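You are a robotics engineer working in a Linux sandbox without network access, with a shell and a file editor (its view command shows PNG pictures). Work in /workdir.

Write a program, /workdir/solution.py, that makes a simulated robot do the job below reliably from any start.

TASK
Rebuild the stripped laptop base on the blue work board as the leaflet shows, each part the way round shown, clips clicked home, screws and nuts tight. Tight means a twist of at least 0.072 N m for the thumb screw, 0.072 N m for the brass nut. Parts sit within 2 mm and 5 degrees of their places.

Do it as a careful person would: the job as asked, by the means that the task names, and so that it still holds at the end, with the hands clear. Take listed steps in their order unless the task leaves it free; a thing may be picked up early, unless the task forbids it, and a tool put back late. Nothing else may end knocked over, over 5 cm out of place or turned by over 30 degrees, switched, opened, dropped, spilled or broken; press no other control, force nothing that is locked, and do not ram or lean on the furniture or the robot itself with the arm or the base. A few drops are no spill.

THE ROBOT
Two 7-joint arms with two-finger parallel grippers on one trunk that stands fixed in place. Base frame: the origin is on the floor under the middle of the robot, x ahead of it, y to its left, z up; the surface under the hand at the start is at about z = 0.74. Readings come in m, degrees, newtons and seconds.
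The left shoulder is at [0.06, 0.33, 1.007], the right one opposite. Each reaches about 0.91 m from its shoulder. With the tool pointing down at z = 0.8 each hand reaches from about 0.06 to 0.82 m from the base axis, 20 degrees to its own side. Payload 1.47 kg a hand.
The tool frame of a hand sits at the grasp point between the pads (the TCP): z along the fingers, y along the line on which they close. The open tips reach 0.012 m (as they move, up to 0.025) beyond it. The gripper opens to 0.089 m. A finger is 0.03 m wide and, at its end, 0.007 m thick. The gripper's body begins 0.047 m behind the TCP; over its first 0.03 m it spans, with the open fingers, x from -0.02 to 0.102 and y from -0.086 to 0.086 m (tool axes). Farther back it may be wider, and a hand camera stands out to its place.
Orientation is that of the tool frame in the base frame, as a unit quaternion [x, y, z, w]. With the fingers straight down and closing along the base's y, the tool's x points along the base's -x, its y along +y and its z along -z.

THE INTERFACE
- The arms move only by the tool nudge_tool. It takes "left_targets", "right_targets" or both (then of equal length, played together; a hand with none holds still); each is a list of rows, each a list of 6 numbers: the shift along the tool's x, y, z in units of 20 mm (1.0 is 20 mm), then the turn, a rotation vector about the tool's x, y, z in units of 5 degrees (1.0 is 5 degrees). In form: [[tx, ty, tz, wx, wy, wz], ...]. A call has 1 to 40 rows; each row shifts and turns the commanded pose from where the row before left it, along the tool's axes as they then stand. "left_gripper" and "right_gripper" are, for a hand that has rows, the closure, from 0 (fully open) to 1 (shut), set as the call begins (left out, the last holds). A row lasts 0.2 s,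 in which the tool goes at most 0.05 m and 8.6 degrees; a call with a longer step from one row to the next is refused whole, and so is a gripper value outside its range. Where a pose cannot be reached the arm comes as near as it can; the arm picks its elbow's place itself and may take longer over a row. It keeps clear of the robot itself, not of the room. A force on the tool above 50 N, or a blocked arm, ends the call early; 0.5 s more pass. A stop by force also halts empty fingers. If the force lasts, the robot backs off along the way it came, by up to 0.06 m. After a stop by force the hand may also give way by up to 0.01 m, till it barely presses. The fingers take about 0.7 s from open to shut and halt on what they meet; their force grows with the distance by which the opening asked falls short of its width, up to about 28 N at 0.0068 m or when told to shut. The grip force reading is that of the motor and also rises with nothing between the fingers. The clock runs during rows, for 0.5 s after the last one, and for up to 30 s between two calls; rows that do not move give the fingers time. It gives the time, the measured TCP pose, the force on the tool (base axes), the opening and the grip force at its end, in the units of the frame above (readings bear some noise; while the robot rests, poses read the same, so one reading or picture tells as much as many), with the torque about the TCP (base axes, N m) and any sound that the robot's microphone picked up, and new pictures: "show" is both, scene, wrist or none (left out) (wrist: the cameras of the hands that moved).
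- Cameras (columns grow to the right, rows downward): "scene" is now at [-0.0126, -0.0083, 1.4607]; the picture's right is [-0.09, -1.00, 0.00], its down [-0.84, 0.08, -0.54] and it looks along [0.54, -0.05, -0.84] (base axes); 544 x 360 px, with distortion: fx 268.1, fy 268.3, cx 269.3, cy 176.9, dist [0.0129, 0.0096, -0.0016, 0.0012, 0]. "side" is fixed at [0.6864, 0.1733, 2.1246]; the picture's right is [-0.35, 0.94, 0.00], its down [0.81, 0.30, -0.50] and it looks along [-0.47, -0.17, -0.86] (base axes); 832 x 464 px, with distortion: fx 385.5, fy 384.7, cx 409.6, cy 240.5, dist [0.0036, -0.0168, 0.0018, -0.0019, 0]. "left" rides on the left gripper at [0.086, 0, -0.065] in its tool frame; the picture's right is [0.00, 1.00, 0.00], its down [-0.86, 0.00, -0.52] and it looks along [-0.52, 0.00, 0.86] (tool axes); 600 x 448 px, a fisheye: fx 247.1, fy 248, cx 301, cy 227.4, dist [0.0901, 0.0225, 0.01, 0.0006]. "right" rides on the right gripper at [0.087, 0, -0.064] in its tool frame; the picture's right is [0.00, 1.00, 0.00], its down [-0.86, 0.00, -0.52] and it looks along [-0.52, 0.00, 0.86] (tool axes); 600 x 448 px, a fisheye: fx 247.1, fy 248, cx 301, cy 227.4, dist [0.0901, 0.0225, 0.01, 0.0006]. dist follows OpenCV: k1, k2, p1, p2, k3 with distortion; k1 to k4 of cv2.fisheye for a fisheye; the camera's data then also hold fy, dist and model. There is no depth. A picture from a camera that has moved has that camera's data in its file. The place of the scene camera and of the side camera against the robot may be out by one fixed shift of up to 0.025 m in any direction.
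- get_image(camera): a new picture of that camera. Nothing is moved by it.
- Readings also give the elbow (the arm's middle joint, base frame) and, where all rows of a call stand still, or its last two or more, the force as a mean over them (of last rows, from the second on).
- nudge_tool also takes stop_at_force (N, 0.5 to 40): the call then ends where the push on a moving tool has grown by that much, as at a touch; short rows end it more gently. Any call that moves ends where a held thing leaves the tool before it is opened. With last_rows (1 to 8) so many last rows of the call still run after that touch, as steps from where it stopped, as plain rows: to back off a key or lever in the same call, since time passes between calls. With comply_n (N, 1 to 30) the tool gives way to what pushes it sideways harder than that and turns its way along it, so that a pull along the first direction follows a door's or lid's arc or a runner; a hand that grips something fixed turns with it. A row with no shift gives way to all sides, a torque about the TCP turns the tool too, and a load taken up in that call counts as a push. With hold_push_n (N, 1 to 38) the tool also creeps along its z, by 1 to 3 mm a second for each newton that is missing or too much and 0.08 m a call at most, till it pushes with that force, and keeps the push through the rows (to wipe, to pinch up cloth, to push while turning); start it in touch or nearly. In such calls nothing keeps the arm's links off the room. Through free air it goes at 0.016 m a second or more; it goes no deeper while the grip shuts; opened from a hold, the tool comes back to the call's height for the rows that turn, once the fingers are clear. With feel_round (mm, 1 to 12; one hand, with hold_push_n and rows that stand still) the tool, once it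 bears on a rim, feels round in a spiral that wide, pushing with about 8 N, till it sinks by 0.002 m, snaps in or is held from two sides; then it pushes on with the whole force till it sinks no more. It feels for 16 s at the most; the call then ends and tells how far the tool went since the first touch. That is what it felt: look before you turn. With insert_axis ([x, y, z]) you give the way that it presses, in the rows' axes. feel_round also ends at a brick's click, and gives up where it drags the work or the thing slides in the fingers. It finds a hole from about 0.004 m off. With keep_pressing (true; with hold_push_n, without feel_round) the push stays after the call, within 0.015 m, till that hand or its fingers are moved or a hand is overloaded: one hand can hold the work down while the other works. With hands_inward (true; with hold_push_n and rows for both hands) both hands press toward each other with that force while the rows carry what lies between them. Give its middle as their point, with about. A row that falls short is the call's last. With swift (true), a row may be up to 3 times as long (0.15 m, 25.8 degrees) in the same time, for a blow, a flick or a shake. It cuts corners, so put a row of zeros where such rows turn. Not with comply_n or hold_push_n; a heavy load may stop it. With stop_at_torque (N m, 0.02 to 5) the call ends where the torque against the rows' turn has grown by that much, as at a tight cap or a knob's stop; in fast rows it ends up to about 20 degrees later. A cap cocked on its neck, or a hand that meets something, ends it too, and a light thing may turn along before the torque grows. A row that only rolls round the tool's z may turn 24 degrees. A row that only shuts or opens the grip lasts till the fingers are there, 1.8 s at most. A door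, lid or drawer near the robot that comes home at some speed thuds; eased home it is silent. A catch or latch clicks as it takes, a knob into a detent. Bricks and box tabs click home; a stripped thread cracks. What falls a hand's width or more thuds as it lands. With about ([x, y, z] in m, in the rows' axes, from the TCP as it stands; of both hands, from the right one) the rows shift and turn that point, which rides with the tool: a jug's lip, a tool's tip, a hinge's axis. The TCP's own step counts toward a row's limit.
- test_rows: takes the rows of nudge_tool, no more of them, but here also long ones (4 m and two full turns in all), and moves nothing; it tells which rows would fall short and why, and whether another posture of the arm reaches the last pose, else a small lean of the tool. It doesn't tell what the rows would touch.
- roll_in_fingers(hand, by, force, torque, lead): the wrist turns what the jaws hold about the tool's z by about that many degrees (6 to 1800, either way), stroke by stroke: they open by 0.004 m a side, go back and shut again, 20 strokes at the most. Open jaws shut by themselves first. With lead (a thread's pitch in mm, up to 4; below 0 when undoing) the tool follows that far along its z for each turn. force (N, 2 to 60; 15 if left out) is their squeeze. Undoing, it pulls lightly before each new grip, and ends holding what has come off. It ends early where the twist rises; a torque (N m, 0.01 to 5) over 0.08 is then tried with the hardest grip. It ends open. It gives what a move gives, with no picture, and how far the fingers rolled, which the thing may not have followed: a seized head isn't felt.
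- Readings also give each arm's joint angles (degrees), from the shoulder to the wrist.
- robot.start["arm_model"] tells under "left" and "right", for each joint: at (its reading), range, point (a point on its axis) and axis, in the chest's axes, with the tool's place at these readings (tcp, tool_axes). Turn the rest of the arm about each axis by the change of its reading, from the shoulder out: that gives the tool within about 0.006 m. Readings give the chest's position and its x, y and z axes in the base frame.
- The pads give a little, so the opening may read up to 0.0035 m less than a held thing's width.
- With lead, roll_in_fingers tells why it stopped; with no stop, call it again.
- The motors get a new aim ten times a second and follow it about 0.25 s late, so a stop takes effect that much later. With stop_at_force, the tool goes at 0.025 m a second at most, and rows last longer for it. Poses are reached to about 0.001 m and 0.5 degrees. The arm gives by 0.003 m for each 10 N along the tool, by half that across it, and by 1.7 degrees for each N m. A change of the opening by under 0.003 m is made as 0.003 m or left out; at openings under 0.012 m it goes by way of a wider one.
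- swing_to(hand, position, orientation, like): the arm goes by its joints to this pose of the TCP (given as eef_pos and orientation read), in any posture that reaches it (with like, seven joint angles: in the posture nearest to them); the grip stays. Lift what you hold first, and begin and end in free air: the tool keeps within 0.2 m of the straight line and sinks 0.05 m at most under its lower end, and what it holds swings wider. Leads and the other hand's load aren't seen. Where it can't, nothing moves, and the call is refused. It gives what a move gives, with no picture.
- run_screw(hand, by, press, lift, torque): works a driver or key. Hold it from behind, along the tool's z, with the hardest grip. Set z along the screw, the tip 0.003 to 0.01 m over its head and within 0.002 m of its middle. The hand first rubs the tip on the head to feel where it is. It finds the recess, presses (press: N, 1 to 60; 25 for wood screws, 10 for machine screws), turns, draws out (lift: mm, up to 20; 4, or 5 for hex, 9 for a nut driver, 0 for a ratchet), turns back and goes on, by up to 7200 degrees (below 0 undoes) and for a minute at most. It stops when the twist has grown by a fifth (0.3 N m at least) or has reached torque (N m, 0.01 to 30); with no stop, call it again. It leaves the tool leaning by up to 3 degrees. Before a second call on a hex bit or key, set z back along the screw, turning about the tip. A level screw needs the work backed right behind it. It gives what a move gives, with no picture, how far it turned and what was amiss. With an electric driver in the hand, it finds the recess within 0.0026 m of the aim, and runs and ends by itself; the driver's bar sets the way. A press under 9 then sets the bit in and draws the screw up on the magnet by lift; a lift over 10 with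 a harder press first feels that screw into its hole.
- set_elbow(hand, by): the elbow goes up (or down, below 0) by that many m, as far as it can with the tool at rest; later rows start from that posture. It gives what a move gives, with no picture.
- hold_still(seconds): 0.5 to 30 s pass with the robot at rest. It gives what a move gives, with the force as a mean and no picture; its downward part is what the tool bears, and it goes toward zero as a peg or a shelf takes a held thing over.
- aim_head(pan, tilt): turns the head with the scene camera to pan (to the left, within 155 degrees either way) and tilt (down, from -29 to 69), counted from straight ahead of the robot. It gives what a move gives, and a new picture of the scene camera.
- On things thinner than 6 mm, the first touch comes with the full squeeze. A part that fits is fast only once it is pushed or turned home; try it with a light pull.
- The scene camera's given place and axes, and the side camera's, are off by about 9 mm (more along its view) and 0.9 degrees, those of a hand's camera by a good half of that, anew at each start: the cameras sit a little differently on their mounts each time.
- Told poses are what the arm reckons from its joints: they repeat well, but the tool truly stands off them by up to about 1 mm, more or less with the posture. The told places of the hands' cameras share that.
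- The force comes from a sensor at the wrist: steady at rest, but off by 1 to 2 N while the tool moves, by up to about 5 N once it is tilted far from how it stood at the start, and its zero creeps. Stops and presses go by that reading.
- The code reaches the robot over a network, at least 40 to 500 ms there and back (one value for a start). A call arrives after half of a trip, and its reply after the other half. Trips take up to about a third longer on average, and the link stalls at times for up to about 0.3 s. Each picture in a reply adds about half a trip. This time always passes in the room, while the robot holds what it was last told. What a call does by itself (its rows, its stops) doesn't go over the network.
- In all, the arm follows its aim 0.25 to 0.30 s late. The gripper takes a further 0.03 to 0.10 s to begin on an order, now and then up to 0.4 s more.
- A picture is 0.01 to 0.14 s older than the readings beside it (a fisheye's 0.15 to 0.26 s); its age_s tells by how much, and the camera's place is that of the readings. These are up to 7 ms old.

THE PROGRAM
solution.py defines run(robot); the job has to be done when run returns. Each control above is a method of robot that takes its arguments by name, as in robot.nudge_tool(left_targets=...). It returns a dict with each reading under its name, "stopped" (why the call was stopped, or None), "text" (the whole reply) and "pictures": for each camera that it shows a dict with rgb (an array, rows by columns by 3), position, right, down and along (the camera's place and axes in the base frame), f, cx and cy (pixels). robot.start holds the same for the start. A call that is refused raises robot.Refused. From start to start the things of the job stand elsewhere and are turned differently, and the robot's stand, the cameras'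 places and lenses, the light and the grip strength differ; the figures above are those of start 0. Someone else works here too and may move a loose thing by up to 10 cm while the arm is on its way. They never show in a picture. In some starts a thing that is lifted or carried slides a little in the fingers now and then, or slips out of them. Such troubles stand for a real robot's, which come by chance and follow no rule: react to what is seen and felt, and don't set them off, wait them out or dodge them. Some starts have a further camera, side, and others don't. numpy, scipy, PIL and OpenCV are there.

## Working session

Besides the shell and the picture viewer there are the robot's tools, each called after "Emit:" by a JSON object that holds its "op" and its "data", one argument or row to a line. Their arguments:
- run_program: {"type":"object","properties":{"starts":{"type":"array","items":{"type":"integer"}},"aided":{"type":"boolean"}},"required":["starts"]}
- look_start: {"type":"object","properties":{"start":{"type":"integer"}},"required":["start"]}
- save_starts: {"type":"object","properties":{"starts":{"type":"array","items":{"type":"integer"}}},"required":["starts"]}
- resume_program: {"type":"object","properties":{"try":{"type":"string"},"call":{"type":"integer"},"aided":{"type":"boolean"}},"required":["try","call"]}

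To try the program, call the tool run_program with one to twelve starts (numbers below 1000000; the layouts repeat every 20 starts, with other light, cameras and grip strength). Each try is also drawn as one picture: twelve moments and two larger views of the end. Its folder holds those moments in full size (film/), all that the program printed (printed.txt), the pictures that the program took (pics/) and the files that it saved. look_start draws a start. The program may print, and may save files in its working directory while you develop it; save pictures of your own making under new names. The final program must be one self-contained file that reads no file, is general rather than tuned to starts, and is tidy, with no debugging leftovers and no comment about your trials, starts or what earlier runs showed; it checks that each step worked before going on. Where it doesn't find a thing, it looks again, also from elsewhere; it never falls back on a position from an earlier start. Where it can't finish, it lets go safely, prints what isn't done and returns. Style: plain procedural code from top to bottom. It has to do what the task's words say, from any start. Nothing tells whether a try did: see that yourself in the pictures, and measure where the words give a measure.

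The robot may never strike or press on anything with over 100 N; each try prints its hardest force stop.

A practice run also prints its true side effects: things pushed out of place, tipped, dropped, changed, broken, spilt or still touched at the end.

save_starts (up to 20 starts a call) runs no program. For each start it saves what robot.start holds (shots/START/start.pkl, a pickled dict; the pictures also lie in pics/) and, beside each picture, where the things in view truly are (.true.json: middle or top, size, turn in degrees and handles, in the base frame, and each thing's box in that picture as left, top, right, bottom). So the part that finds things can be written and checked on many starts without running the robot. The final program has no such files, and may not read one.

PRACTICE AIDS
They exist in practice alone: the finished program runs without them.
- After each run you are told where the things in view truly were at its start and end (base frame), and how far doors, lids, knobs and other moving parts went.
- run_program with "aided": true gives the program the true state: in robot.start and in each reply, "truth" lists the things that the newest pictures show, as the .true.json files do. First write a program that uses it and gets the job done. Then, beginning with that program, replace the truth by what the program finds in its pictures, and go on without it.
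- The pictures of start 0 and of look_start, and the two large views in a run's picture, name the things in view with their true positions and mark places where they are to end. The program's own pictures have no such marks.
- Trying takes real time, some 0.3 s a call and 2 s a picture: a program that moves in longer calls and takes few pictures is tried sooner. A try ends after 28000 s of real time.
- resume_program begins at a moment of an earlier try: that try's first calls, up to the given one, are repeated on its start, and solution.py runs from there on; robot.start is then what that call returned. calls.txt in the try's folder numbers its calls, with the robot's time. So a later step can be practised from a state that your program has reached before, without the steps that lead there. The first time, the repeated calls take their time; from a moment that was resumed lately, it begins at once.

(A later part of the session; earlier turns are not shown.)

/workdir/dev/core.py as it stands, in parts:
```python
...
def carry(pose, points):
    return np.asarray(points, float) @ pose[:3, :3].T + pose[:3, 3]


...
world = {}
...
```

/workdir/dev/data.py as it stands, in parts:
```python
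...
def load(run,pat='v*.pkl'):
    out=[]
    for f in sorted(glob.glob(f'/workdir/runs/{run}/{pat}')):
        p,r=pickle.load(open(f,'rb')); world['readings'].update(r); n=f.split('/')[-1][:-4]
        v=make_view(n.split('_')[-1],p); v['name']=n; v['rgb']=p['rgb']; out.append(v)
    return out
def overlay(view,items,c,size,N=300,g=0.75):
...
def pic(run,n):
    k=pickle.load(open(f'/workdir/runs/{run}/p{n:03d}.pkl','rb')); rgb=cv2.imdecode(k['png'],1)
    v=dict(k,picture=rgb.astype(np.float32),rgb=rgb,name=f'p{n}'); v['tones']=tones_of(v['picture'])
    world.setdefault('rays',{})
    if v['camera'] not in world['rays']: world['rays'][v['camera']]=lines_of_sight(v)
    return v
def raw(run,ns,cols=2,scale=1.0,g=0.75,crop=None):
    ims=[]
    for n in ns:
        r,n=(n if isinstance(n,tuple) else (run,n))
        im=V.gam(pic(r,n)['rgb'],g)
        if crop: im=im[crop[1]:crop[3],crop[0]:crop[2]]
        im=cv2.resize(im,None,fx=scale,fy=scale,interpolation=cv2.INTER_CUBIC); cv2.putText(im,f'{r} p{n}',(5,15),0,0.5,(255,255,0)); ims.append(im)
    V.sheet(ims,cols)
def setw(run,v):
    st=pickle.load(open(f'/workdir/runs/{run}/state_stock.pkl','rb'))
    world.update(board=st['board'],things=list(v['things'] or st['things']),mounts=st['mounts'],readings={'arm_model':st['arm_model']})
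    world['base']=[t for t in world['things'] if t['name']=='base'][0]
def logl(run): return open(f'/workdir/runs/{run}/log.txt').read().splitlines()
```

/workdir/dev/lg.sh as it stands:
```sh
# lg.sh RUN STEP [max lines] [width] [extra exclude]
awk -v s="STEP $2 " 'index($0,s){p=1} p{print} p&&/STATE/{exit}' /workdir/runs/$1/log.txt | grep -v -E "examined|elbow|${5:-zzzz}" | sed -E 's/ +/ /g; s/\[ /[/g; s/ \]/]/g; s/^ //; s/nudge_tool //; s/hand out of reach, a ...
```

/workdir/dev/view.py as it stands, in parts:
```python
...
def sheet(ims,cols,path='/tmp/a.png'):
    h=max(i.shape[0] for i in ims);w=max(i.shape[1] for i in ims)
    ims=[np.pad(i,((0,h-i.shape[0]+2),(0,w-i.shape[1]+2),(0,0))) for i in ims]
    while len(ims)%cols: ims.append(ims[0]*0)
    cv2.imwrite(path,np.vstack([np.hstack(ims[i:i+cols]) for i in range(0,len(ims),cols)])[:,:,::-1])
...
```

```bash
cd /workdir/dev; sh lg.sh 012_start12 8 60 190 "plan|down|shut|in hand|offered|host|slip"; sh lg.sh 012_start12 10 30 190 "plan|host";  sh lg.sh 012_start12 11 40 190 "plan|host"; sh lg.sh 012_start12 12 60 190 "plan|down|shut|in hand|offered|host|slip"
```

```text
211 p078 374.8 STEP 8 screw
240 p086 431.1 touch [[0.08 0.25 2.39] r[0.1 -0.1 -0.3]] [0.6 0.1 -1.9] [0.02 -0.06 0.02] 12.00
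241 p086 435.9 turned [[0.28 -0.01 0.9] r[-0.2 -0. -74.7]] [2. 3.8 0.9] [0.07 -0.09 0.05]
242 p086 437.6 pulled [[0.37 -0.31 0.8] r[-0.1 0.1 -74.4]] [2.9 3.4 -6.4]
249 p088 445.6 CHECK screw [[0.3 0.37 2.1] r[0.4 0.2 0.2]] 0.66 TRUE [-64. 22. 13.] yaw -88.0 tilt 0
252 p088 453.7 set 3.23 [0.48 0.51 3.23] [-0.6 -0.2 -0.4] [40.4 35.6 5.9 97.7 -4.6 46.6 48.4]
253 p088 512.9 !! roll_in_fingers fingers rolled: 865.0 | strokes: 7
253 p088 512.9 rolled [0.28 -0.49 2.83] 18.80 [-0.6 0.2 -0.6] [56.3 36.6 -12.9 96.7 10.2 48.3 136.9]
257 p088 521.8 set 3.43 [0.18 -0.09 3.43] [-0.6 0.1 -0.4] [40.9 35.5 5.3 97.9 -3.9 46.5 47.7]
258 p088 581.4 !! roll_in_fingers fingers rolled: 830.0 | strokes: 7
258 p088 581.4 rolled [-0.92 0.21 3.03] 18.80 [-0.5 0.2 -0.5] [88. 51.8 -54.9 94.8 48. 59.8 175.6]
262 p088 592.0 set 2.93 [0.78 0.61 3.03] [-0.7 0.3 -0.3] [70.7 40.1 -30.4 96.5 25.2 50.1 29.7]
263 p088 616.8 !! roll_in_fingers fingers rolled: 87.0 | strokes: 4 | stopped: the twist at the wrist rose to the torque asked for
263 p088 616.8 rolled [-0.32 0.21 2.93] 18.80 [-0.6 0.4 -0.6] [81.9 46.3 -45.6 95.3 38.8 55.4 138.3]
267 p088 626.3 set 3.23 [-0.52 -0.19 3.23] [-0.4 -0.1 -0.3] [66.8 38.3 -25.2 97.4 20.4 48.5 32.8]
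268 p088 637.6 !! roll_in_fingers fingers rolled: 1.0 | strokes: 2 | stopped: the twist at the wrist rose to the torque asked for
268 p088 637.6 rolled [-0.42 0.11 3.33] 18.80 [-0.5 0.2 -0.3] [66.3 38.5 -24.9 96.9 20.6 49.2 35.6]
269 p088 638.9 STATE 8 real 2801
440 p165 951.7 STEP 10 processor
448 p167 967.5 down -0.10 [-0.09 -0.46 0.1] 44.00 [-0.9 0.1 -0.9]
449 p167 969.1 shut [[0.19 0.46 0.1] r[-0. 0. 0.2]] 35.20 [-1.2 -0.2 -0.8] 27.7
450 p168 969.1 in hand [-0.34 -0.17 0.17] [-0.13 0.19 0.18] 0.74
455 p170 975.0 slip [-0.04 0.03 0.09] [0.19 -0.18 -0.15] 0.71 35.20
456 p170 977.6 touch [[0.15 0.02 5.45] r[0.1 0.1 -0.2]] [-1.4 -0.4 0.1] [-0.02 -0.14 0.] 35.20
461 p172 982.5 CHECK processor [[0.27 -0.22 0.39] r[-0.5 0.9 -0.3]] 0.72 TRUE [-8. -93. 13.] yaw -90.0 tilt 0
461 p172 982.5 STATE 10 real 3763
461 p172 982.5 STEP 11 heat sink
467 p174 993.2 down -0.62 [0.38 -0.29 0.62] 19.60 [-0.9 0.1 -0.6]
468 p174 994.2 shut [[-0.18 -0.11 -0.12] r[0.2 0.2 0.]] 10.40 [-1.4 0.2 -0.5] 23.1
469 p175 994.2 in hand [0.43 0.17 3.17] [-0.14 1.59 -0.24] 0.52
474 p177 1000.1 slip [1.31 -0.35 -0.67] [0.28 0.19 0.25] 0.52 10.40
475 p177 1003.8 touch [[0.27 0.2 6.72] r[-0. -0.6 0.2]] [-1. 0.1 -0.7] [-0.03 -0.21 0.01] 10.40
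480 p179 1008.6 slip [-0.09 -0.17 0.34] [0.18 0.71 0.11] 0.55 10.40
481 p179 1012.0 touch [[0.51 0.32 7.52] r[0. -0.6 0.1]] [-0.9 0.2 -0.5] [-0.04 -0.17 0.01] 10.40
484 p179 1019.0 laid [-0.42 0.71 2.43] [-1.2 -0.3 -0.4]
492 p181 1030.6 down -0.30 [-0.22 0.37 0.3] 19.20 [-0.9 0.4 -0.7]
493 p181 1031.7 shut [[0.22 -0.39 -0.2] r[0.2 0.3 -0.1]] 10.40 [-0.8 0.3 -0.4] 21.9
494 p182 1031.7 in hand [-0.64 -0.08 1.3] [0.44 0.48 -0.11] 0.51
499 p184 1038.4 slip [1.64 -0.28 0.05] [-0.06 1.11 0.24] 0.50 10.40
500 p184 1041.9 touch [[0.12 0.08 7.17] r[0.2 -0.2 0.1]] [-1.1 -0.2 0.] [-0.03 -0.18 0.01] 10.40
505 p186 1046.8 slip [0.21 -0.26 -0.24] [-0.03 0.09 0.16] 0.52 10.40
506 p186 1050.3 touch [[-0.12 0.13 7.45] r[0.1 -0.1 -0.2]] [-1.4 -0.1 -0.1] [-0.01 -0.2 0.01] 10.40
509 p186 1057.2 laid [0.99 0.18 2.09] [-0.4 -0.2 -0.7]
517 p188 1069.0 down 0.30 [0. 0.52 -0.3] 19.20 [-0.6 0.1 -0.6]
518 p188 1070.3 shut [[-0.24 0.43 0.7] r[0.3 -0. -0.1]] 10.40 [-0.8 -0.4 0.2] 21.4
519 p189 1070.3 in hand [-0.54 -0.03 0.77] [0.26 0.93 -0.08] 0.52
524 p191 1077.0 slip [0.6 -0.21 0.95] [0.14 1.28 0.13] 0.50 10.40
525 p191 1081.5 touch [[0.68 -0.69 0.9] r[-0.1 -0.2 0.1]] [-0.9 0. -0.5] [-0.05 -0.16 0.06] 10.40
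530 p193 1086.2 CHECK heat sink [[0.35 0.32 0.7] r[1.9 -1.4 -0.4]] 0.58 TRUE [34. -101. 12.] yaw -90.0 tilt 0
530 p193 1086.2 STATE 11 real 4137
530 p193 1086.2 STEP 12 nut
546 p198 1119.5 touch [[-0.1 0.31 1.28] r[-0.2 0. -0.2]] [0.1 -0.6 0.7] [0.09 -0.02 0.] 11.60
547 p198 1124.1 turned [[0.38 -0.72 0.2] r[-0.2 -0.5 -74.8]] [2. -1. 3.2] [0.04 -0.07 0.01]
548 p198 1125.8 pulled [[-0.08 0.06 -2.1] r[-0.2 -0.2 -75.]] [0.1 -0.7 -0.1]
555 p200 1142.3 touch [[-0.11 0.31 0.88] r[-0.1 0. 0.1]] [0. -0.9 1.3] [0.1 -0.02 0.01] 11.60
556 p200 1147.0 turned [[-0.24 -1.4 0.72] r[0. 0.1 -74.8]] [0.3 -0.9 3.4] [0.04 0.05 0.]
557 p200 1148.7 pulled [[-0.69 -0.16 -1.34] r[-0.1 0.4 -75.]] [-0.3 -0.7 -0.8]
561 p200 1155.1 laid [0.17 -0. 11.] [0.3 -0.3 0.5]
607 p214 1242.9 touch [[0.37 0.35 4.62] r[0.1 -0.1 -0.2]] [-0.7 -0.3 -0.5] [0.02 -0.08 0.01] 12.00
608 p214 1247.6 turned [[-0.08 0.16 0.8] r[-0.1 -0.3 -74.7]] [1. 1.7 2.3] [0.05 -0.14 0.02]
609 p214 1249.3 pulled [[-0.08 0.06 0.8] r[0. -0.1 -74.7]] [2.7 2.2 -4.9]
615 p216 1255.4 CHECK nut [[0.01 -0.14 4.78] r[-0. -0.5 -89.9]] 0.77 TRUE [-9. -64. 26.] yaw -129.0 tilt 0
617 p216 1262.1 set 0.03 [0.22 0.27 0.03] [-0.8 -0.3 -0.7] [43.3 32.6 -8.8 101.2 6.1 46.6 31.5]
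618 p216 1322.5 !! roll_in_fingers fingers rolled: 1050.0 | strokes: 7
618 p216 1322.5 rolled [0.42 -0.33 -1.67] 19.20 [-0.5 -0.3 -0.4] [57.3 35.2 -25.6 100.9 20.4 48.2 172.3]
621 p216 1331.5 set 0.63 [0.02 -0.53 0.63] [-0.5 -0.4 -0.6] [34.4 32.2 1.3 101.1 -1.3 46.7 36.3]
622 p216 1400.4 !! roll_in_fingers fingers rolled: 1005.0 | strokes: 8 | stopped: the twist at the wrist rose to the torque asked for
622 p216 1400.4 rolled [0.32 0.37 -0.27] 18.40 [-0.7 -0.2 -0.6] [41.8 32.5 -7.3 101.3 6. 46.4 96.8]
625 p216 1407.0 set -0.47 [-0.18 -0.03 -0.47] [-0.8 -0.4 -0.6] [31.8 32.4 4.3 101.1 -3.1 46.7 37.1]
626 p216 1419.6 !! roll_in_fingers fingers rolled: 21.0 | strokes: 2 | stopped: the twist at the wrist rose to the torque asked for
626 p216 1419.6 rolled [-0.18 0.27 -0.47] 19.60 [-0.8 -0.4 -0.5] [36. 32.4 -0.6 101.1 0.9 46.5 61.6]
627 p216 1420.9 STATE 12 real 5961
```

```bash
cd /workdir/dev; ls ../runs/012_start12/film; python - <<'E'
from data import *
for l in logl('012_start12'):
    if 'CHECK' in l: print(l[:160])
E
```

```text
00_0s.png
01_60s.png
02_144s.png
03_231s.png
04_322s.png
05_581s.png
06_820s.png
07_1184s.png
08_1400s.png
09_1727s.png
10_2020s.png
11_2371s.png
  66 p029  150.2 CHECK fan [[-0.43 -0.    0.38] r[-1.   0.4  0.2]] 0.74 TRUE [  62. -104.    6.] yaw -89.0 tilt 0
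  89 p036  189.0 CHECK speaker [[-0.05 -0.44  0.12] r[-0.   0.   0.1]] 0.73 TRUE [-91.  99.   6.] yaw -90.0 tilt 0
 108 p043  219.4 CHECK speaker [[ 0.4  -0.14 -0.32] r[  0.2  -0.3 179.8]] 0.72 TRUE [ -90. -100.    6.] yaw -90.0 tilt 0
 127 p050  245.7 CHECK drive [[ 0.18 -0.12  0.28] r[-3.9  0.1 -0.2]] 0.61 TRUE [-22.  80.   7.] yaw -90.0 tilt 0
 150 p057  282.6 CHECK switch card [[0.55 0.63 0.15] r[-0.4  0.2  0.3]] 0.55 TRUE [35. 85.  9.] yaw -90.0 tilt 0
 169 p064  307.5 CHECK port card [[ 0.75 -0.26  0.54] r[-0.5 -0.2  0.2]] 0.62 TRUE [-25. 134.   9.] yaw -90.0 tilt 0
 188 p071  335.7 CHECK jack [[0.82 0.17 2.54] r[-0.3 -2.  -0.1]] 0.61 TRUE [ 35. 139.   8.] yaw -90.0 tilt 0
 211 p078  374.8 CHECK mainboard [[ 0.35  0.19 -0.13] r[ 0.1 -0.2 -0.1]] 0.55 TRUE [-18. -58.  15.] yaw -90.0 tilt 0
 249 p088  445.6 CHECK screw [[0.3  0.37 2.1 ] r[0.4 0.2 0.2]] 0.66 TRUE [-64.  22.  13.] yaw -88.0 tilt 0
 461 p172  982.5 CHECK processor [[ 0.27 -0.22  0.39] r[-0.5  0.9 -0.3]] 0.72 TRUE [ -8. -93.  13.] yaw -90.0 tilt 0
 530 p193 1086.2 CHECK heat sink [[0.35 0.32 0.7 ] r[ 1.9 -1.4 -0.4]] 0.58 TRUE [  34. -101.   12.] yaw -90.0 tilt 0
 615 p216 1255.4 CHECK nut [[ 0.01 -0.14  4.78] r[ -0.   -0.5 -89.9]] 0.77 TRUE [ -9. -64.  26.] yaw -129.0 tilt 0
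 896 p306 1945.7 CHECK memory [[ 0.18 -0.14 -0.03] r[ 0.4 -0.5 -0.1]] 0.51 TRUE [  5. -21.  14.] yaw -90.0 tilt 0
 918 p313 1980.6 CHECK memory [[-0.19 -0.04 -0.19] r[ 0.1 -1.5 -0.5]] 0.60 TRUE [-47. -21.  14.] yaw -90.0 tilt 0
1114 p381 2322.4 CHECK radio card [[ 0.11 -0.24  0.51] r[ 0.6  1.2 -0.1]] 0.64 TRUE [-53. -85.  14.] yaw -90.0 tilt 0
1136 p388 2358.2 CHECK battery [[ 0.99 -0.21  2.41] r[ 0.9 -1.1  0.1]] 0.60 
```

```bash
cd /workdir/dev; python - <<'E'
from data import *
raw('012_start12',[88,193,192,216],2,1.3)
E
```

```text
(no output)
```

View /tmp/a.png

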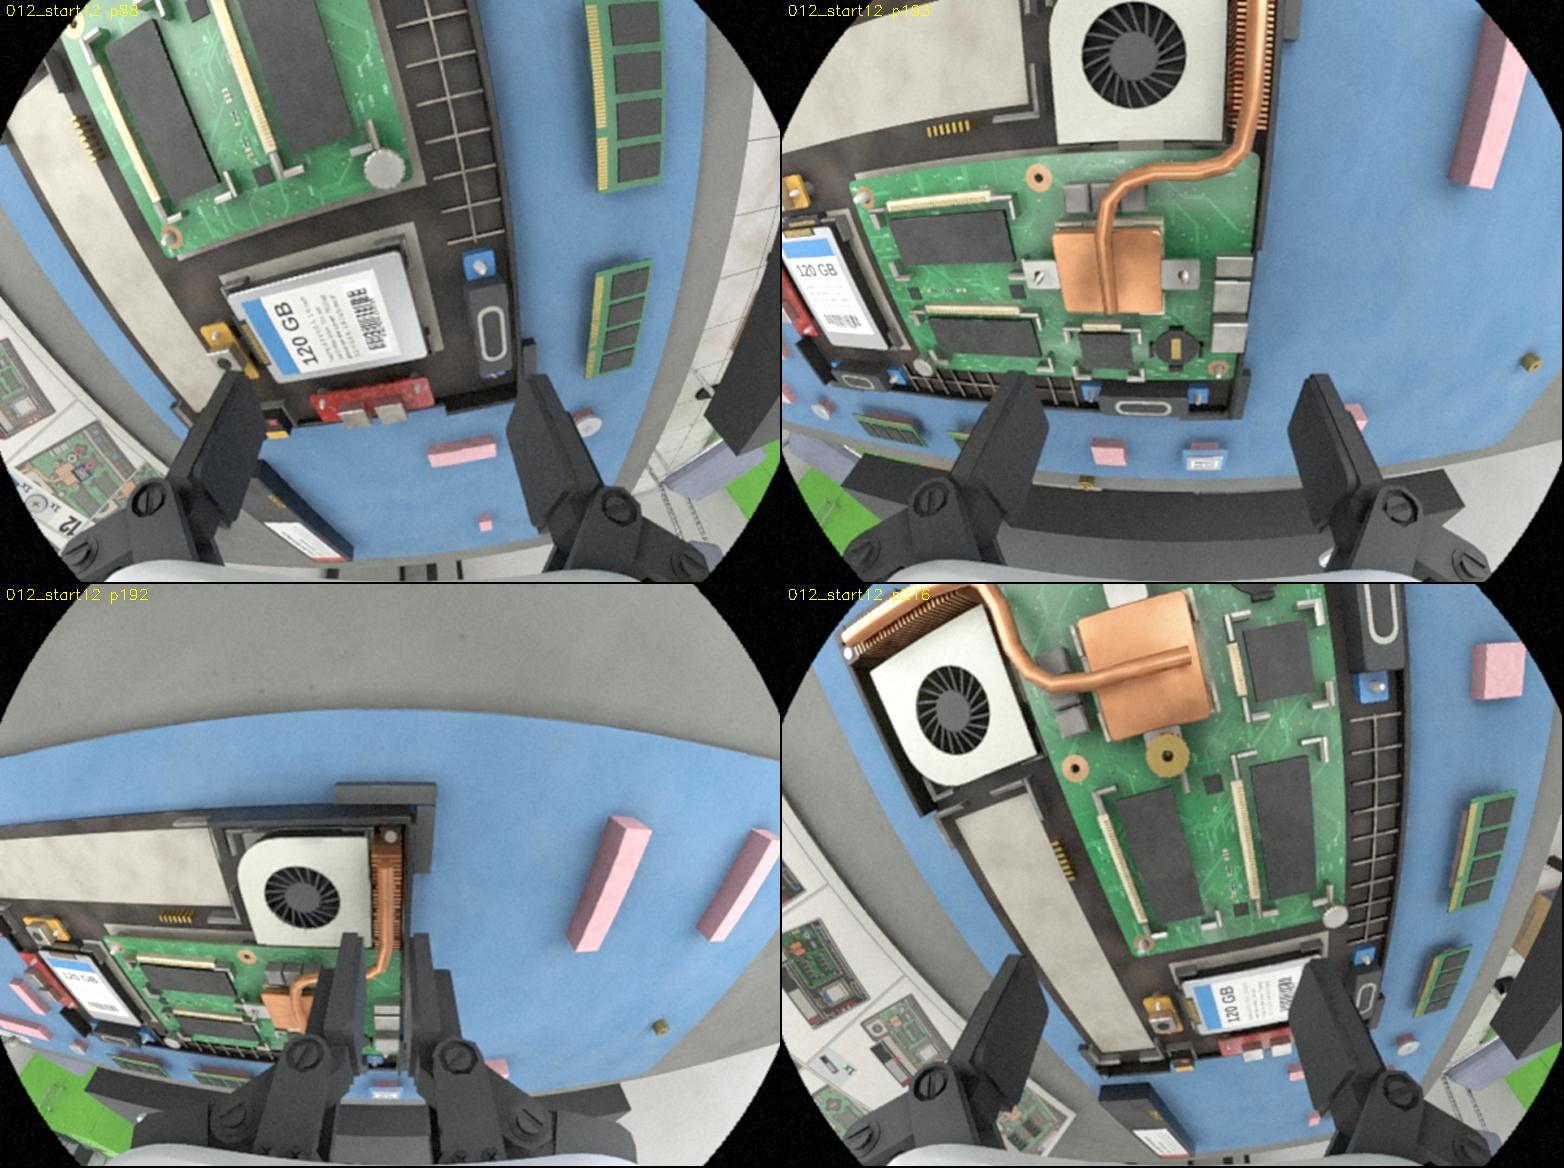

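```bash
cd /workdir/dev; for r in ../runs/011_start{0,1,10,13,16,19}; do grep -E "STATE" $r/log.txt | awk '{printf "%s(%s,r%s) ", $5,$3,$7}'; echo; done; python - <<'E'
import json,glob
seen=set()
for f in sorted(glob.glob('/workdir/shots/0/pics/*.true.json')):
    for t in json.load(open(f))['things']:
        if t['name'] not in seen and any(k in t['name'] for k in ('sink','screw','nut','cell','processor')):
            seen.add(t['name']); print({k:v for k,v in t.items() if k!='box'})
E
grep -n "Refused\|broke" -r ../runs/012_start*/printed.txt | head; tail -n 12 ../runs/012_start4/replies.txt | cut -c1-200; tail -n 3 ../runs/012_start4/calls.txt | cut -c1-200
```

```text
0(78.2,r307) 1(128.9,r506) 2(181.2,r709) 3(223.5,r839) 4(251.6,r926) 5(283.1,r1020) 6(316.1,r1123) 18(360.9,r1294) 
0(45.8,r181) 1(118.4,r404) 2(176.6,r672) 3(238.2,r845) 4(273.9,r939) 5(311.6,r1033) 6(374.8,r1192) 18(434.6,r1346) 
7(33.0,r110) 10(58.5,r198) 11(86.4,r283) 12(295.1,r1232) 13(407.5,r1603) 
7(30.2,r91) 10(131.3,r447) 11(184.3,r602) 12(409.6,r1497) 13(494.1,r1636) 
7(33.9,r98) 14(83.3,r291) 15(137.3,r562) 16(227.6,r825) 17(274.6,r1002) 
7(32.4,r95) 8(319.2,r1226) 9(419.9,r1575) 
{'name': 'socket processor', 'centre': [0.335, -0.152, 0.757], 'size': [0.035, 0.035, 0.002], 'yaw': -90.0, 'tilt': 0, 'foot_top_z': [0.756, 0.758]}
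{'name': 'laptop heat sink', 'centre': [0.41, -0.315, 0.761], 'size': [0.088, 0.118, 0.025], 'yaw': -90.0, 'tilt': 0, 'foot_top_z': [0.748, 0.773]}
{'name': 'thumb screw', 'centre': [0.487, 0.357, 0.754], 'size': [0.012, 0.012, 0.015], 'yaw': 87.0, 'tilt': 90, 'foot_top_z': [0.748, 0.76]}
{'name': 'brass nut', 'centre': [0.485, -0.466, 0.753], 'size': [0.012, 0.012, 0.01], 'yaw': -30.0, 'tilt': 0, 'foot_top_z': [0.748, 0.758]}
../runs/012_start13/printed.txt:21:    raise Refused(got["refused"])
../runs/012_start13/printed.txt:22:Refused: the controller broke the call off; the robot may have moved
../runs/012_start2/printed.txt:22:    raise Refused(got["refused"])
../runs/012_start2/printed.txt:23:Refused: the controller broke the call off; the robot may have moved
../runs/012_start4/printed.txt:21:    raise Refused(got["refused"])
../runs/012_start4/printed.txt:22:Refused: the controller broke the call off; the robot may have moved
../runs/012_start9/printed.txt:22:    raise Refused(got["refused"])
../runs/012_start9/printed.txt:23:Refused: the controller broke the call off; the robot may have moved
right_eef_pos: [0.4683, 0.0037, 0.7927]
right_orientation: [1.0, -0.001, 0.001, 0.001]
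right_force: [1.1, 0.5, 1.0]
right_moment: [-0.09, 0.14, 0.02]
right_finger_gap: 0.02
right_grasp_force: 0.1
right_joint angles: [24.1, 25.9, 16.0, 114.7, -10.7, 40.9, 46.8]
right_elbow: [0.2119, -0.2459, 1.249]
right joints allow a turn about the tool's z of: [170.0, -250.0]
chest position: [0.0001, 0.0002, 1.0071]
chest axes: [[1.0, 0.0, 0.0], [0.0, 1.0, 0.0], [0.0, 0.0, 1.0]]
head pan, tilt: [4.7, 59.2]
358 731.2 s nudge_tool
359 733.6 s nudge_tool
360 734.4 s nudge_tool
```

```bash
cd /workdir/dev; sh lg.sh 012_start0 11 60 170 "plan|host|down|shut"; sh lg.sh 012_start0 16 60 170 "plan|host|down"; sh lg.sh 012_start0 10 30 170 "plan|host|down"
```

```text
508 p161 1084.2 STEP 11 heat sink
517 p164 1099.6 in hand [-0.11 -0.37 1.41] [0.04 0.69 0.02] 0.51
522 p166 1105.0 slip [3.11 0.62 -1.] [0.55 1.75 -0.57] 0.44 10.50
523 p166 1108.7 touch [[0.22 -0.25 7.13] r[-0.2 0.2 0.]] [0.3 0.1 -0.4] [-0.03 0.05 -0.01] 10.50
528 p168 1113.1 slip [2.14 -0.21 1.1] [0.26 2.5 0.04] 0.45 10.50
529 p168 1116.6 touch [[0.34 -0.42 7.47] r[0. 0.2 0.1]] [-0.1 0.1 0.6] [-0.05 -0.01 -0.01] 10.50
532 p168 1123.8 laid [0.04 -0.05 -0.09] [0.4 0. -0.5]
542 p171 1136.3 in hand [0.29 -0.42 1.41] [0.13 0.54 0.16] 0.38
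547 p173 1143.4 slip [1.14 0.22 -1.05] [0.05 -0.05 -0.28] 0.47 10.50
548 p173 1147.0 touch [[0.38 -0.38 5.87] r[0.1 -0.3 0.3]] [0.6 0.1 0.3] [-0.04 0.05 -0.04] 10.50
553 p175 1151.8 slip [0.62 0.12 -1.13] [0.36 -0.38 -0.08] 0.47 10.50
554 p175 1155.5 touch [[0.35 0.05 6.73] r[-0. 0.3 -0.2]] [0.4 0.1 -0.6] [-0.04 0.04 -0.01] 10.50
557 p175 1162.6 laid [-0.31 0.11 0.58] [0.3 0.1 -0.5]
567 p178 1175.0 in hand [-0.1 -0.46 0.93] [0.23 -0.52 0.12] 0.41
572 p180 1182.1 slip [4.19 0.6 1.33] [-0.41 4.09 -0.56] 0.47 10.50
573 p180 1186.0 touch [[0.39 -0.42 6.49] r[0.1 0. -0.1]] [0.3 0. -0.9] [-0.06 0.03 -0.01] 10.50
578 p182 1190.4 slip [1.18 0.15 1.13] [0.04 2.7 -0.13] 0.36 10.50
579 p182 1193.6 touch [[0.76 -0.25 9.2] r[-0.1 -0.1 0.]] [0.7 0.1 -0.1] [-0.04 0.01 -0.01] 10.50
582 p182 1200.7 laid [0.69 -0.48 -0.56] [0.3 0.3 -0.7]
592 p185 1214.0 in hand [-0.25 -0.37 0.59] [0.41 -1.18 0.09] 0.37
597 p187 1221.2 slip [2.23 0.29 -0.51] [-0.99 0.91 -0.25] 0.47 10.50
598 p187 1224.5 touch [[-0.49 0.33 7.46] r[-0. 0.6 0.1]] [0.2 0.2 -0.9] [-0.04 0.01 -0.01] 10.50
603 p189 1229.1 slip [0.16 0.21 -1.73] [0.95 -0.93 -0.19] 0.45 10.50
604 p189 1232.2 touch [[-0.1 -0.05 8.19] r[0. 0.2 0.3]] [0.1 0. 0.3] [-0.01 0.1 0.01] 10.50
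607 p189 1239.3 laid [-0.66 -0.12 -0.07] [0.4 0.1 -0.6]
617 p192 1251.8 in hand [-0.6 -0.16 0.43] [0.1 -0.83 -0.03] 0.36
622 p194 1258.9 slip [2.45 -0.13 0.22] [-0.16 2.36 0.01] 0.47 10.50
623 p194 1262.5 touch [[-0.55 -0.24 6.33] r[0.1 -0. 0.2]] [0.3 0.3 0.5] [-0.05 0.1 0.] 10.50
628 p196 1267.2 slip [0.33 -0.05 -0.14] [0.48 1.83 -0.15] 0.45 10.50
629 p196 1270.9 touch [[0.06 -0.28 4.87] r[0.3 0.2 -0.1]] [0.3 0.3 -0.7] [-0.07 0.02 -0.01] 10.50
632 p196 1278.2 laid [-0.53 0.09 1.27] [0.1 0.5 -0.9]
642 p199 1290.8 in hand [-0.14 -0.38 1.31] [-0.08 0.79 0.14] 0.38
647 p201 1297.8 slip [0.95 -0.21 0.26] [-0.33 1.07 0.06] 0.54 10.50
648 p201 1302.3 touch [[-0.05 0.15 0.96] r[-0. 0. -0.1]] [-0.4 0.1 0.6] [-0.07 -0.03 0.] 10.50
653 p203 1306.8 CHECK heat sink [[-0.72 0.57 0.72] r[1.7 -0.7 -0.4]] 0.60 TRUE [33. -102. 12.] yaw -90.0 tilt 0
653 p203 1306.8 STATE 11 real 5110
1294 p370 3001.7 STEP 16 cell
1303 p372 3016.9 shut [[-0.01 -0.61 0.33] r[0.3 0. 0.1]] 20.00 [0.2 -0.1 -0.5] 27.7
1304 p373 3016.9 in hand [-0.65 -0.11 0.14] [0.02 1.1 -0.01] 0.67
1309 p375 3023.8 slip [-6.55 0.06 5.33] [0.1 3.54 -0.] 0.59 20.00
1310 p375 3027.6 touch [[0.32 0.37 -0.84] r[-0.1 -0.1 -0.1]] [0. -0.3 0.4] [0.06 0.01 -0.02] 20.00
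1315 p377 3032.1 CHECK cell [[0.84 -1.26 -5.05] r[0. 0. 0.1]] 0.33 
1317 p377 3038.6 pressed 26 [0.4 -0.33 0.21] [-0.4 -1.8 2.6]
1318 p377 3041.6 pressed 38 [-0.3 -0.23 0.31] [-0.9 -2.1 3.2]
1319 p377 3043.8 pressed 40 [-0. 0.07 0.31] [-2. -2.3 4.4]
1347 p389 3083.5 found cell [[442.15 -189.6 761.84] r[3.5 0.5 66.3]] 4.38
1363 p394 3112.4 shut [[-0.09 -1.11 2.65] r[0.1 -0. -0.3]] 10.00 [0.5 -0.6 3.7] 0.6
1374 p397 3136.7 shut [[0.2 0.61 2.05] r[0.2 0.1 -0.1]] 12.40 [-0.8 -0.5 2.6] 0.2
1422 p419 3217.2 CHECK cell [[0.23 -0.41 1.] r[-4.1 2. 70.8]] 0.71 
1424 p419 3223.9 !! heard: snap
1424 p419 3223.9 pressed 26 [-0.36 -0.21 -0.49] [-1.8 -1.2 3.3]
1425 p419 3225.4 STATE 16 real 19617
430 p138 966.0 STEP 10 processor
437 p140 978.1 shut [[-0.83 -0.1 -0.54] r[0. 0.1 -0.2]] 34.80 [0.4 -0.1 0.3] 27.2
438 p141 978.1 in hand [-0.31 0.06 -0.13] [0.06 1.47 -0.09] 0.64
443 p143 983.6 slip [-0.11 0.02 -0.05] [0.05 0.52 0.02] 0.59 34.80
444 p143 985.9 touch [[0.42 0.38 6.08] r[0.3 0.1 0.2]] [0. -0.4 0.3] [0. 0.08 -0.02] 34.80
449 p145 990.2 slip [-0.16 0.02 -0.02] [0.25 0.37 -0.13] 0.59 34.80
450 p145 992.4 touch [[0.12 0.22 6.24] r[-0.1 0.1 0.1]] [0.2 -0.3 0.1] [0.02 0.08 -0.01] 34.80
453 p145 998.9 laid [0.64 0.59 2.61] [-0.1 -0.7 3.3]
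462 p147 1011.0 shut [[-0.88 -2.1 4.03] r[0.5 -0.3 -0.1]] 27.30 [0.8 -0.1 6.6] 0.3
465 p147 1019.8 TRAVEL failed [[1.39 3.63 5.44] r[0. -0.1 -0.3]] [-20.7 -8.8 -8.3 139.6 -1.7 49.2 -79.2]
478 p152 1037.1 found processor [[446.02 176.81 748.1] r[0.7 -0.3 34.5]] 6.25
486 p154 1052.7 !! stopped in row 1 (right hand): the held thing left the tool; 
486 p154 1052.7 shut [[-1.75 -0.84 4.79] r[0.6 0.1 -0.]] 26.70 [0.2 -0.3 2.] 0.0
496 p156 1070.7 shut [[0.23 0.95 2.26] r[-0.1 -0.1 -0.1]] 35.10 [1.7 0.1 2.2] 27.4
497 p157 1070.7 in hand [-0.42 -0.18 -0.39] [-0.02 -1.43 0.3] 0.71
502 p159 1077.0 slip [-0.21 -0.01 0.08] [-0.14 0.49 -0.3] 0.55 35.10
503 p159 1079.9 touch [[0.78 0.52 3.56] r[-0.2 -0.1 0.1]] [0. 0.7 0.5] [-0.03 0.01 0.01] 35.10
508 p161 1084.2 CHECK processor [[0.22 -0.21 0.43] r[-1. 2.1 0.]] 0.77 TRUE [-8. -93. 13.] yaw -90.0 tilt 0
508 p161 1084.2 STATE 10 real 4301
```

```bash
cd /workdir/dev; grep -E "LOST" ../runs/01[012]_start*/log.txt | sed -E 's/ +/ /g; s/..\/runs\///; s/log.txt://' | cut -c1-130; sh lg.sh 012_start12 16 50 150 "plan|host|found"; sh lg.sh 012_start0 10 30 170 "plan|host|in hand|slip|touch"
```

```text
012_start0/ 740 p224 1727.9 LOST memory [[ 494.85 -101.25 785.48] r[-0.2 0.3 0.4]] 21.60
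012_start0/1149 p335 2669.4 LOST memory [[ 445.43 -101.18 773.49] r[-0.3 0.2 -0. ]] 21.90
012_start13/ 55 p025 115.8 LOST fan [[ 473.95 -309.23 803.4 ] r[ -0.2 4.5 -38.8]] 47.90
012_start2/ 605 p287 995.0 LOST screw [[429.82 -31.27 873.57] r[ 35.1 34.6 -84.3]] 4.60
012_start2/ 605 p287 995.0 LOST screw [[429.82 -31.27 873.57] r[ 35.1 34.6 -84.3]] 4.60
012_start2/ 640 p298 1059.3 LOST screw [[537.25 -39.8 807.18] r[ 4.8 4.4 -87. ]] 4.60
012_start9/ 354 p141 670.7 LOST screw [[448.99 15.02 859. ] r[-38.9 21.5 121.6]] 4.80
922 p313 1993.5 STEP 16 cell
928 p315 2002.1 down -0.37 [0.09 -0.34 0.37] 29.20 [0.1 -0.2 -0.3]
929 p315 2004.0 !! stopped in row 1 (left hand): the held thing left the tool; 
929 p315 2004.0 shut [[0.3 2.3 2.83] r[0.1 0.2 -0.]] 10.40 [-0.4 0. 1.] 0.0
937 p317 2014.2 down -0.52 [-0.26 -0.43 0.52] 28.80 [0. -0.1 0.]
938 p317 2015.3 shut [[0.24 0.52 -0.42] r[-0.2 -0.1 -0.1]] 20.00 [0.1 0. 0.] 25.0
939 p318 2015.3 in hand [-1.48 -0.21 0.86] [0.08 5.37 -0.] 0.48
944 p320 2022.2 slip [1.42 0.18 -0.51] [-0.37 -7.11 0.01] 0.56 20.00
945 p320 2025.0 touch [[0.26 -0.16 6.05] r[0. -0.2 0.1]] [0.3 -0.2 -0.1] [0.01 -0.02 0.] 20.00
950 p322 2029.9 slip [-0.27 -0.36 -1.17] [-0.08 -7.5 0.02] 0.39 20.00
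951 p322 2032.1 touch [[0.03 0.69 7.01] r[0.2 0.1 0.]] [0.3 -0.2 0.] [0.03 0.02 -0.01] 20.00
954 p322 2037.3 laid [-0.15 -0.81 16.32] [0.3 -0.4 0.5]
966 p326 2056.8 down 10.95 [-0.75 -0.61 -10.95] 28.80 [0.4 0.2 0.9]
976 p329 2080.1 down 4.05 [0.4 0.31 -4.05] 29.60 [-1.2 -1. 0.3]
986 p332 2102.2 !! right OOR: row 4 (row 4: joint 1 at its end ; short by 0.009 m and 0.0 degrees)
986 p332 2102.2 TRAVEL failed [[8.02 -4.86 0.82] r[0.1 0.5 -0.1]] [175.5 -69.9 -94.2 74.6 -69.2 91.7 -111.7]
987 p332 2103.1 !! right OOR: row 1 (row 1: joint 1 at its end ; short by 0.007 m and 0.0 degrees)
1018 p348 2144.4 down 11.13 [0.05 -0.53 -11.13] 28.40 [-0.5 1.1 0.7]
1028 p351 2165.2 down 17.54 [0.17 0.47 -17.54] 28.80 [-1.2 -0.8 1.6]
1042 p356 2197.8 down 14.54 [0.86 0.19 -14.54] 26.00 [0.3 0.1 0.2]
1075 p370 2264.1 down -0.11 [0.3 0.3 0.11] 28.40 [-0.2 0.3 0.]
1076 p370 2265.4 shut [[-0.48 -0.23 -0.14] r[0. -0.3 0.]] 20.00 [-0.2 0.2 0.3] 20.3
1077 p371 2265.4 in hand [-1. -0.12 0.43] [0. 1.45 0.01] 0.45
1080 p371 2271.5 laid [0.61 -0.44 15.25] [-0.2 0.1 0.7]
1091 p374 2290.3 down -0.57 [-0.36 -0.04 0.57] 28.80 [-2.5 -0.8 0.5]
1092 p374 2291.4 shut [[0.48 3.08 -0.86] r[-0.5 -0. 0.]] 22.00 [-7.3 1.2 1.8] 27.8
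1094 p374 2294.4 STATE 16 real 9070
430 p138 966.0 STEP 10 processor
436 p140 976.6 down -0.64 [0.83 0.21 0.64] 44.00 [0.4 -0.2 0.1]
437 p140 978.1 shut [[-0.83 -0.1 -0.54] r[0. 0.1 -0.2]] 34.80 [0.4 -0.1 0.3] 27.2
453 p145 998.9 laid [0.64 0.59 2.61] [-0.1 -0.7 3.3]
461 p147 1009.9 down 0.95 [-0.42 0.6 -0.95] 44.00 [1.4 -0.7 3.3]
462 p147 1011.0 shut [[-0.88 -2.1 4.03] r[0.5 -0.3 -0.1]] 27.30 [0.8 -0.1 6.6] 0.3
465 p147 1019.8 TRAVEL failed [[1.39 3.63 5.44] r[0. -0.1 -0.3]] [-20.7 -8.8 -8.3 139.6 -1.7 49.2 -79.2]
478 p152 1037.1 found processor [[446.02 176.81 748.1] r[0.7 -0.3 34.5]] 6.25
485 p154 1051.0 down 1.38 [-0.52 0.03 -1.38] 43.50 [0.7 -1.4 2.9]
486 p154 1052.7 !! stopped in row 1 (right hand): the held thing left the tool; 
486 p154 1052.7 shut [[-1.75 -0.84 4.79] r[0.6 0.1 -0.]] 26.70 [0.2 -0.3 2.] 0.0
495 p156 1069.2 down 1.56 [-0.07 -0.83 -1.56] 44.00 [-0.5 0.3 0.4]
496 p156 1070.7 shut [[0.23 0.95 2.26] r[-0.1 -0.1 -0.1]] 35.10 [1.7 0.1 2.2] 27.4
508 p161 1084.2 CHECK processor [[0.22 -0.21 0.43] r[-1. 2.1 0.]] 0.77 TRUE [-8. -93. 13.] yaw -90.0 tilt 0
508 p161 1084.2 STATE 10 real 4301
```

```bash
cd /workdir/dev; grep -B7 -A1 "LOST memory" ../runs/012_start0/log.txt | sed -E 's/ +/ /g' | cut -c1-150; python - <<'E'
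from data import *
ims=[]
for n,c,s in ((319,None,60),(320,None,70),(315,'cell',60),(316,'cell',60),(318,'cell',60),(321,None,60)):
    v=pic('012_start12',n); setw('012_start12',v)
    mb=[t for t in world['things'] if t['name']=='mainboard'][0]
    p=carry(mb['pose'],[-32,-59,4]) if c is None else [t for t in world['things'] if t['name']=='cell'][0]['pose'][:3,3]
    ims.append(overlay(v,[],p,s,400))
V.sheet(ims,3)
E
```

```text
 730 p221 1715.6 plan left put [[ 0. 0. 25.67] r[ 127.3 -127.3 -0. ]] 39 0.42 0.84
 732 p222 1717.8 examined memory 2 4.68 [[334.91 -64.37 754.95] r[-0.3 -0.8 -0.1]] level 4.62 [[334.89 -64.38 754.98] r[-0. -0. -0.]] [1.3]
 732 p222 1717.8 plan left put [[ 0. 0. 25.67] r[ 127.3 -127.3 -0. ]] 39 0.37 0.65
 734 p222 1721.2 down 0.45 [ 0.23 0.68 -0.45] 38.90 [-0.1 0.4 0.3]
 735 p222 1722.8 shut [[-0.23 -0.28 0.55] r[-0.2 0. -0.3]] 30.00 [0.1 0.2 0.1] 27.0
 736 p223 1722.8 in hand [-0.44 0.01 0.16] [0.17 0.89 0.02] 0.39
 740 p224 1727.9 !! nudge_tool stopped in row 3 (left hand): the held thing left the tool; the commanded pose is now the measured one
 740 p224 1727.9 LOST memory [[ 494.85 -101.25 785.48] r[-0.2 0.3 0.4]] 21.60
 742 p225 1729.7 examined memory 1 -0.77 [[496.89 -99.99 766.45] r[-2.4 9.9 -0.5]] level -0.96 [[496.59 -99.88 767.08] r[-0. 0. 0.2]] [-1.2]
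--
1142 p334 2644.4 slip [ 0.01 -0.05 -0.55] [ 0.51 0.17 -0.06] 0.40 30.00
1142 p334 2644.4 host mainboard [0.42 0.25 0.18] [ 0.01 -0.01 -0.06] 0.46
1143 p334 2647.0 touch [[-0.42 0.1 3.44] r[ 0.2 -0. -0.1]] [-0.7 0.1 0.4] [ 0.07 -0.06 0.01] 30.00
1144 p334 2664.2 !! nudge_tool the left tool went since the first touch: [-0.0012, 0.0017, -0.0002]
1144 p334 2664.2 felt [[-1.77 1.86 2.85] r[0.1 0.1 2.6]] [-7.3 1.6 8.5]
1145 p334 2665.4 eased [[2.35 3.56 3.76] r[0.1 0.2 3.1]] [-1.2 -0.5 0.7]
1149 p335 2669.4 !! nudge_tool stopped in row 5 (left hand): the held thing left the tool; the commanded pose is now the measured one
1149 p335 2669.4 LOST memory [[ 445.43 -101.18 773.49] r[-0.3 0.2 -0. ]] 21.90
1151 p336 2671.2 examined memory 1 2.42 [[435.44 -99.84 763.6 ] r[ 0.4 4.3 -1.6]] level 2.13 [[435.59 -99.84 763.73] r[ 0. 0. -1.6]] [-0.5]
```

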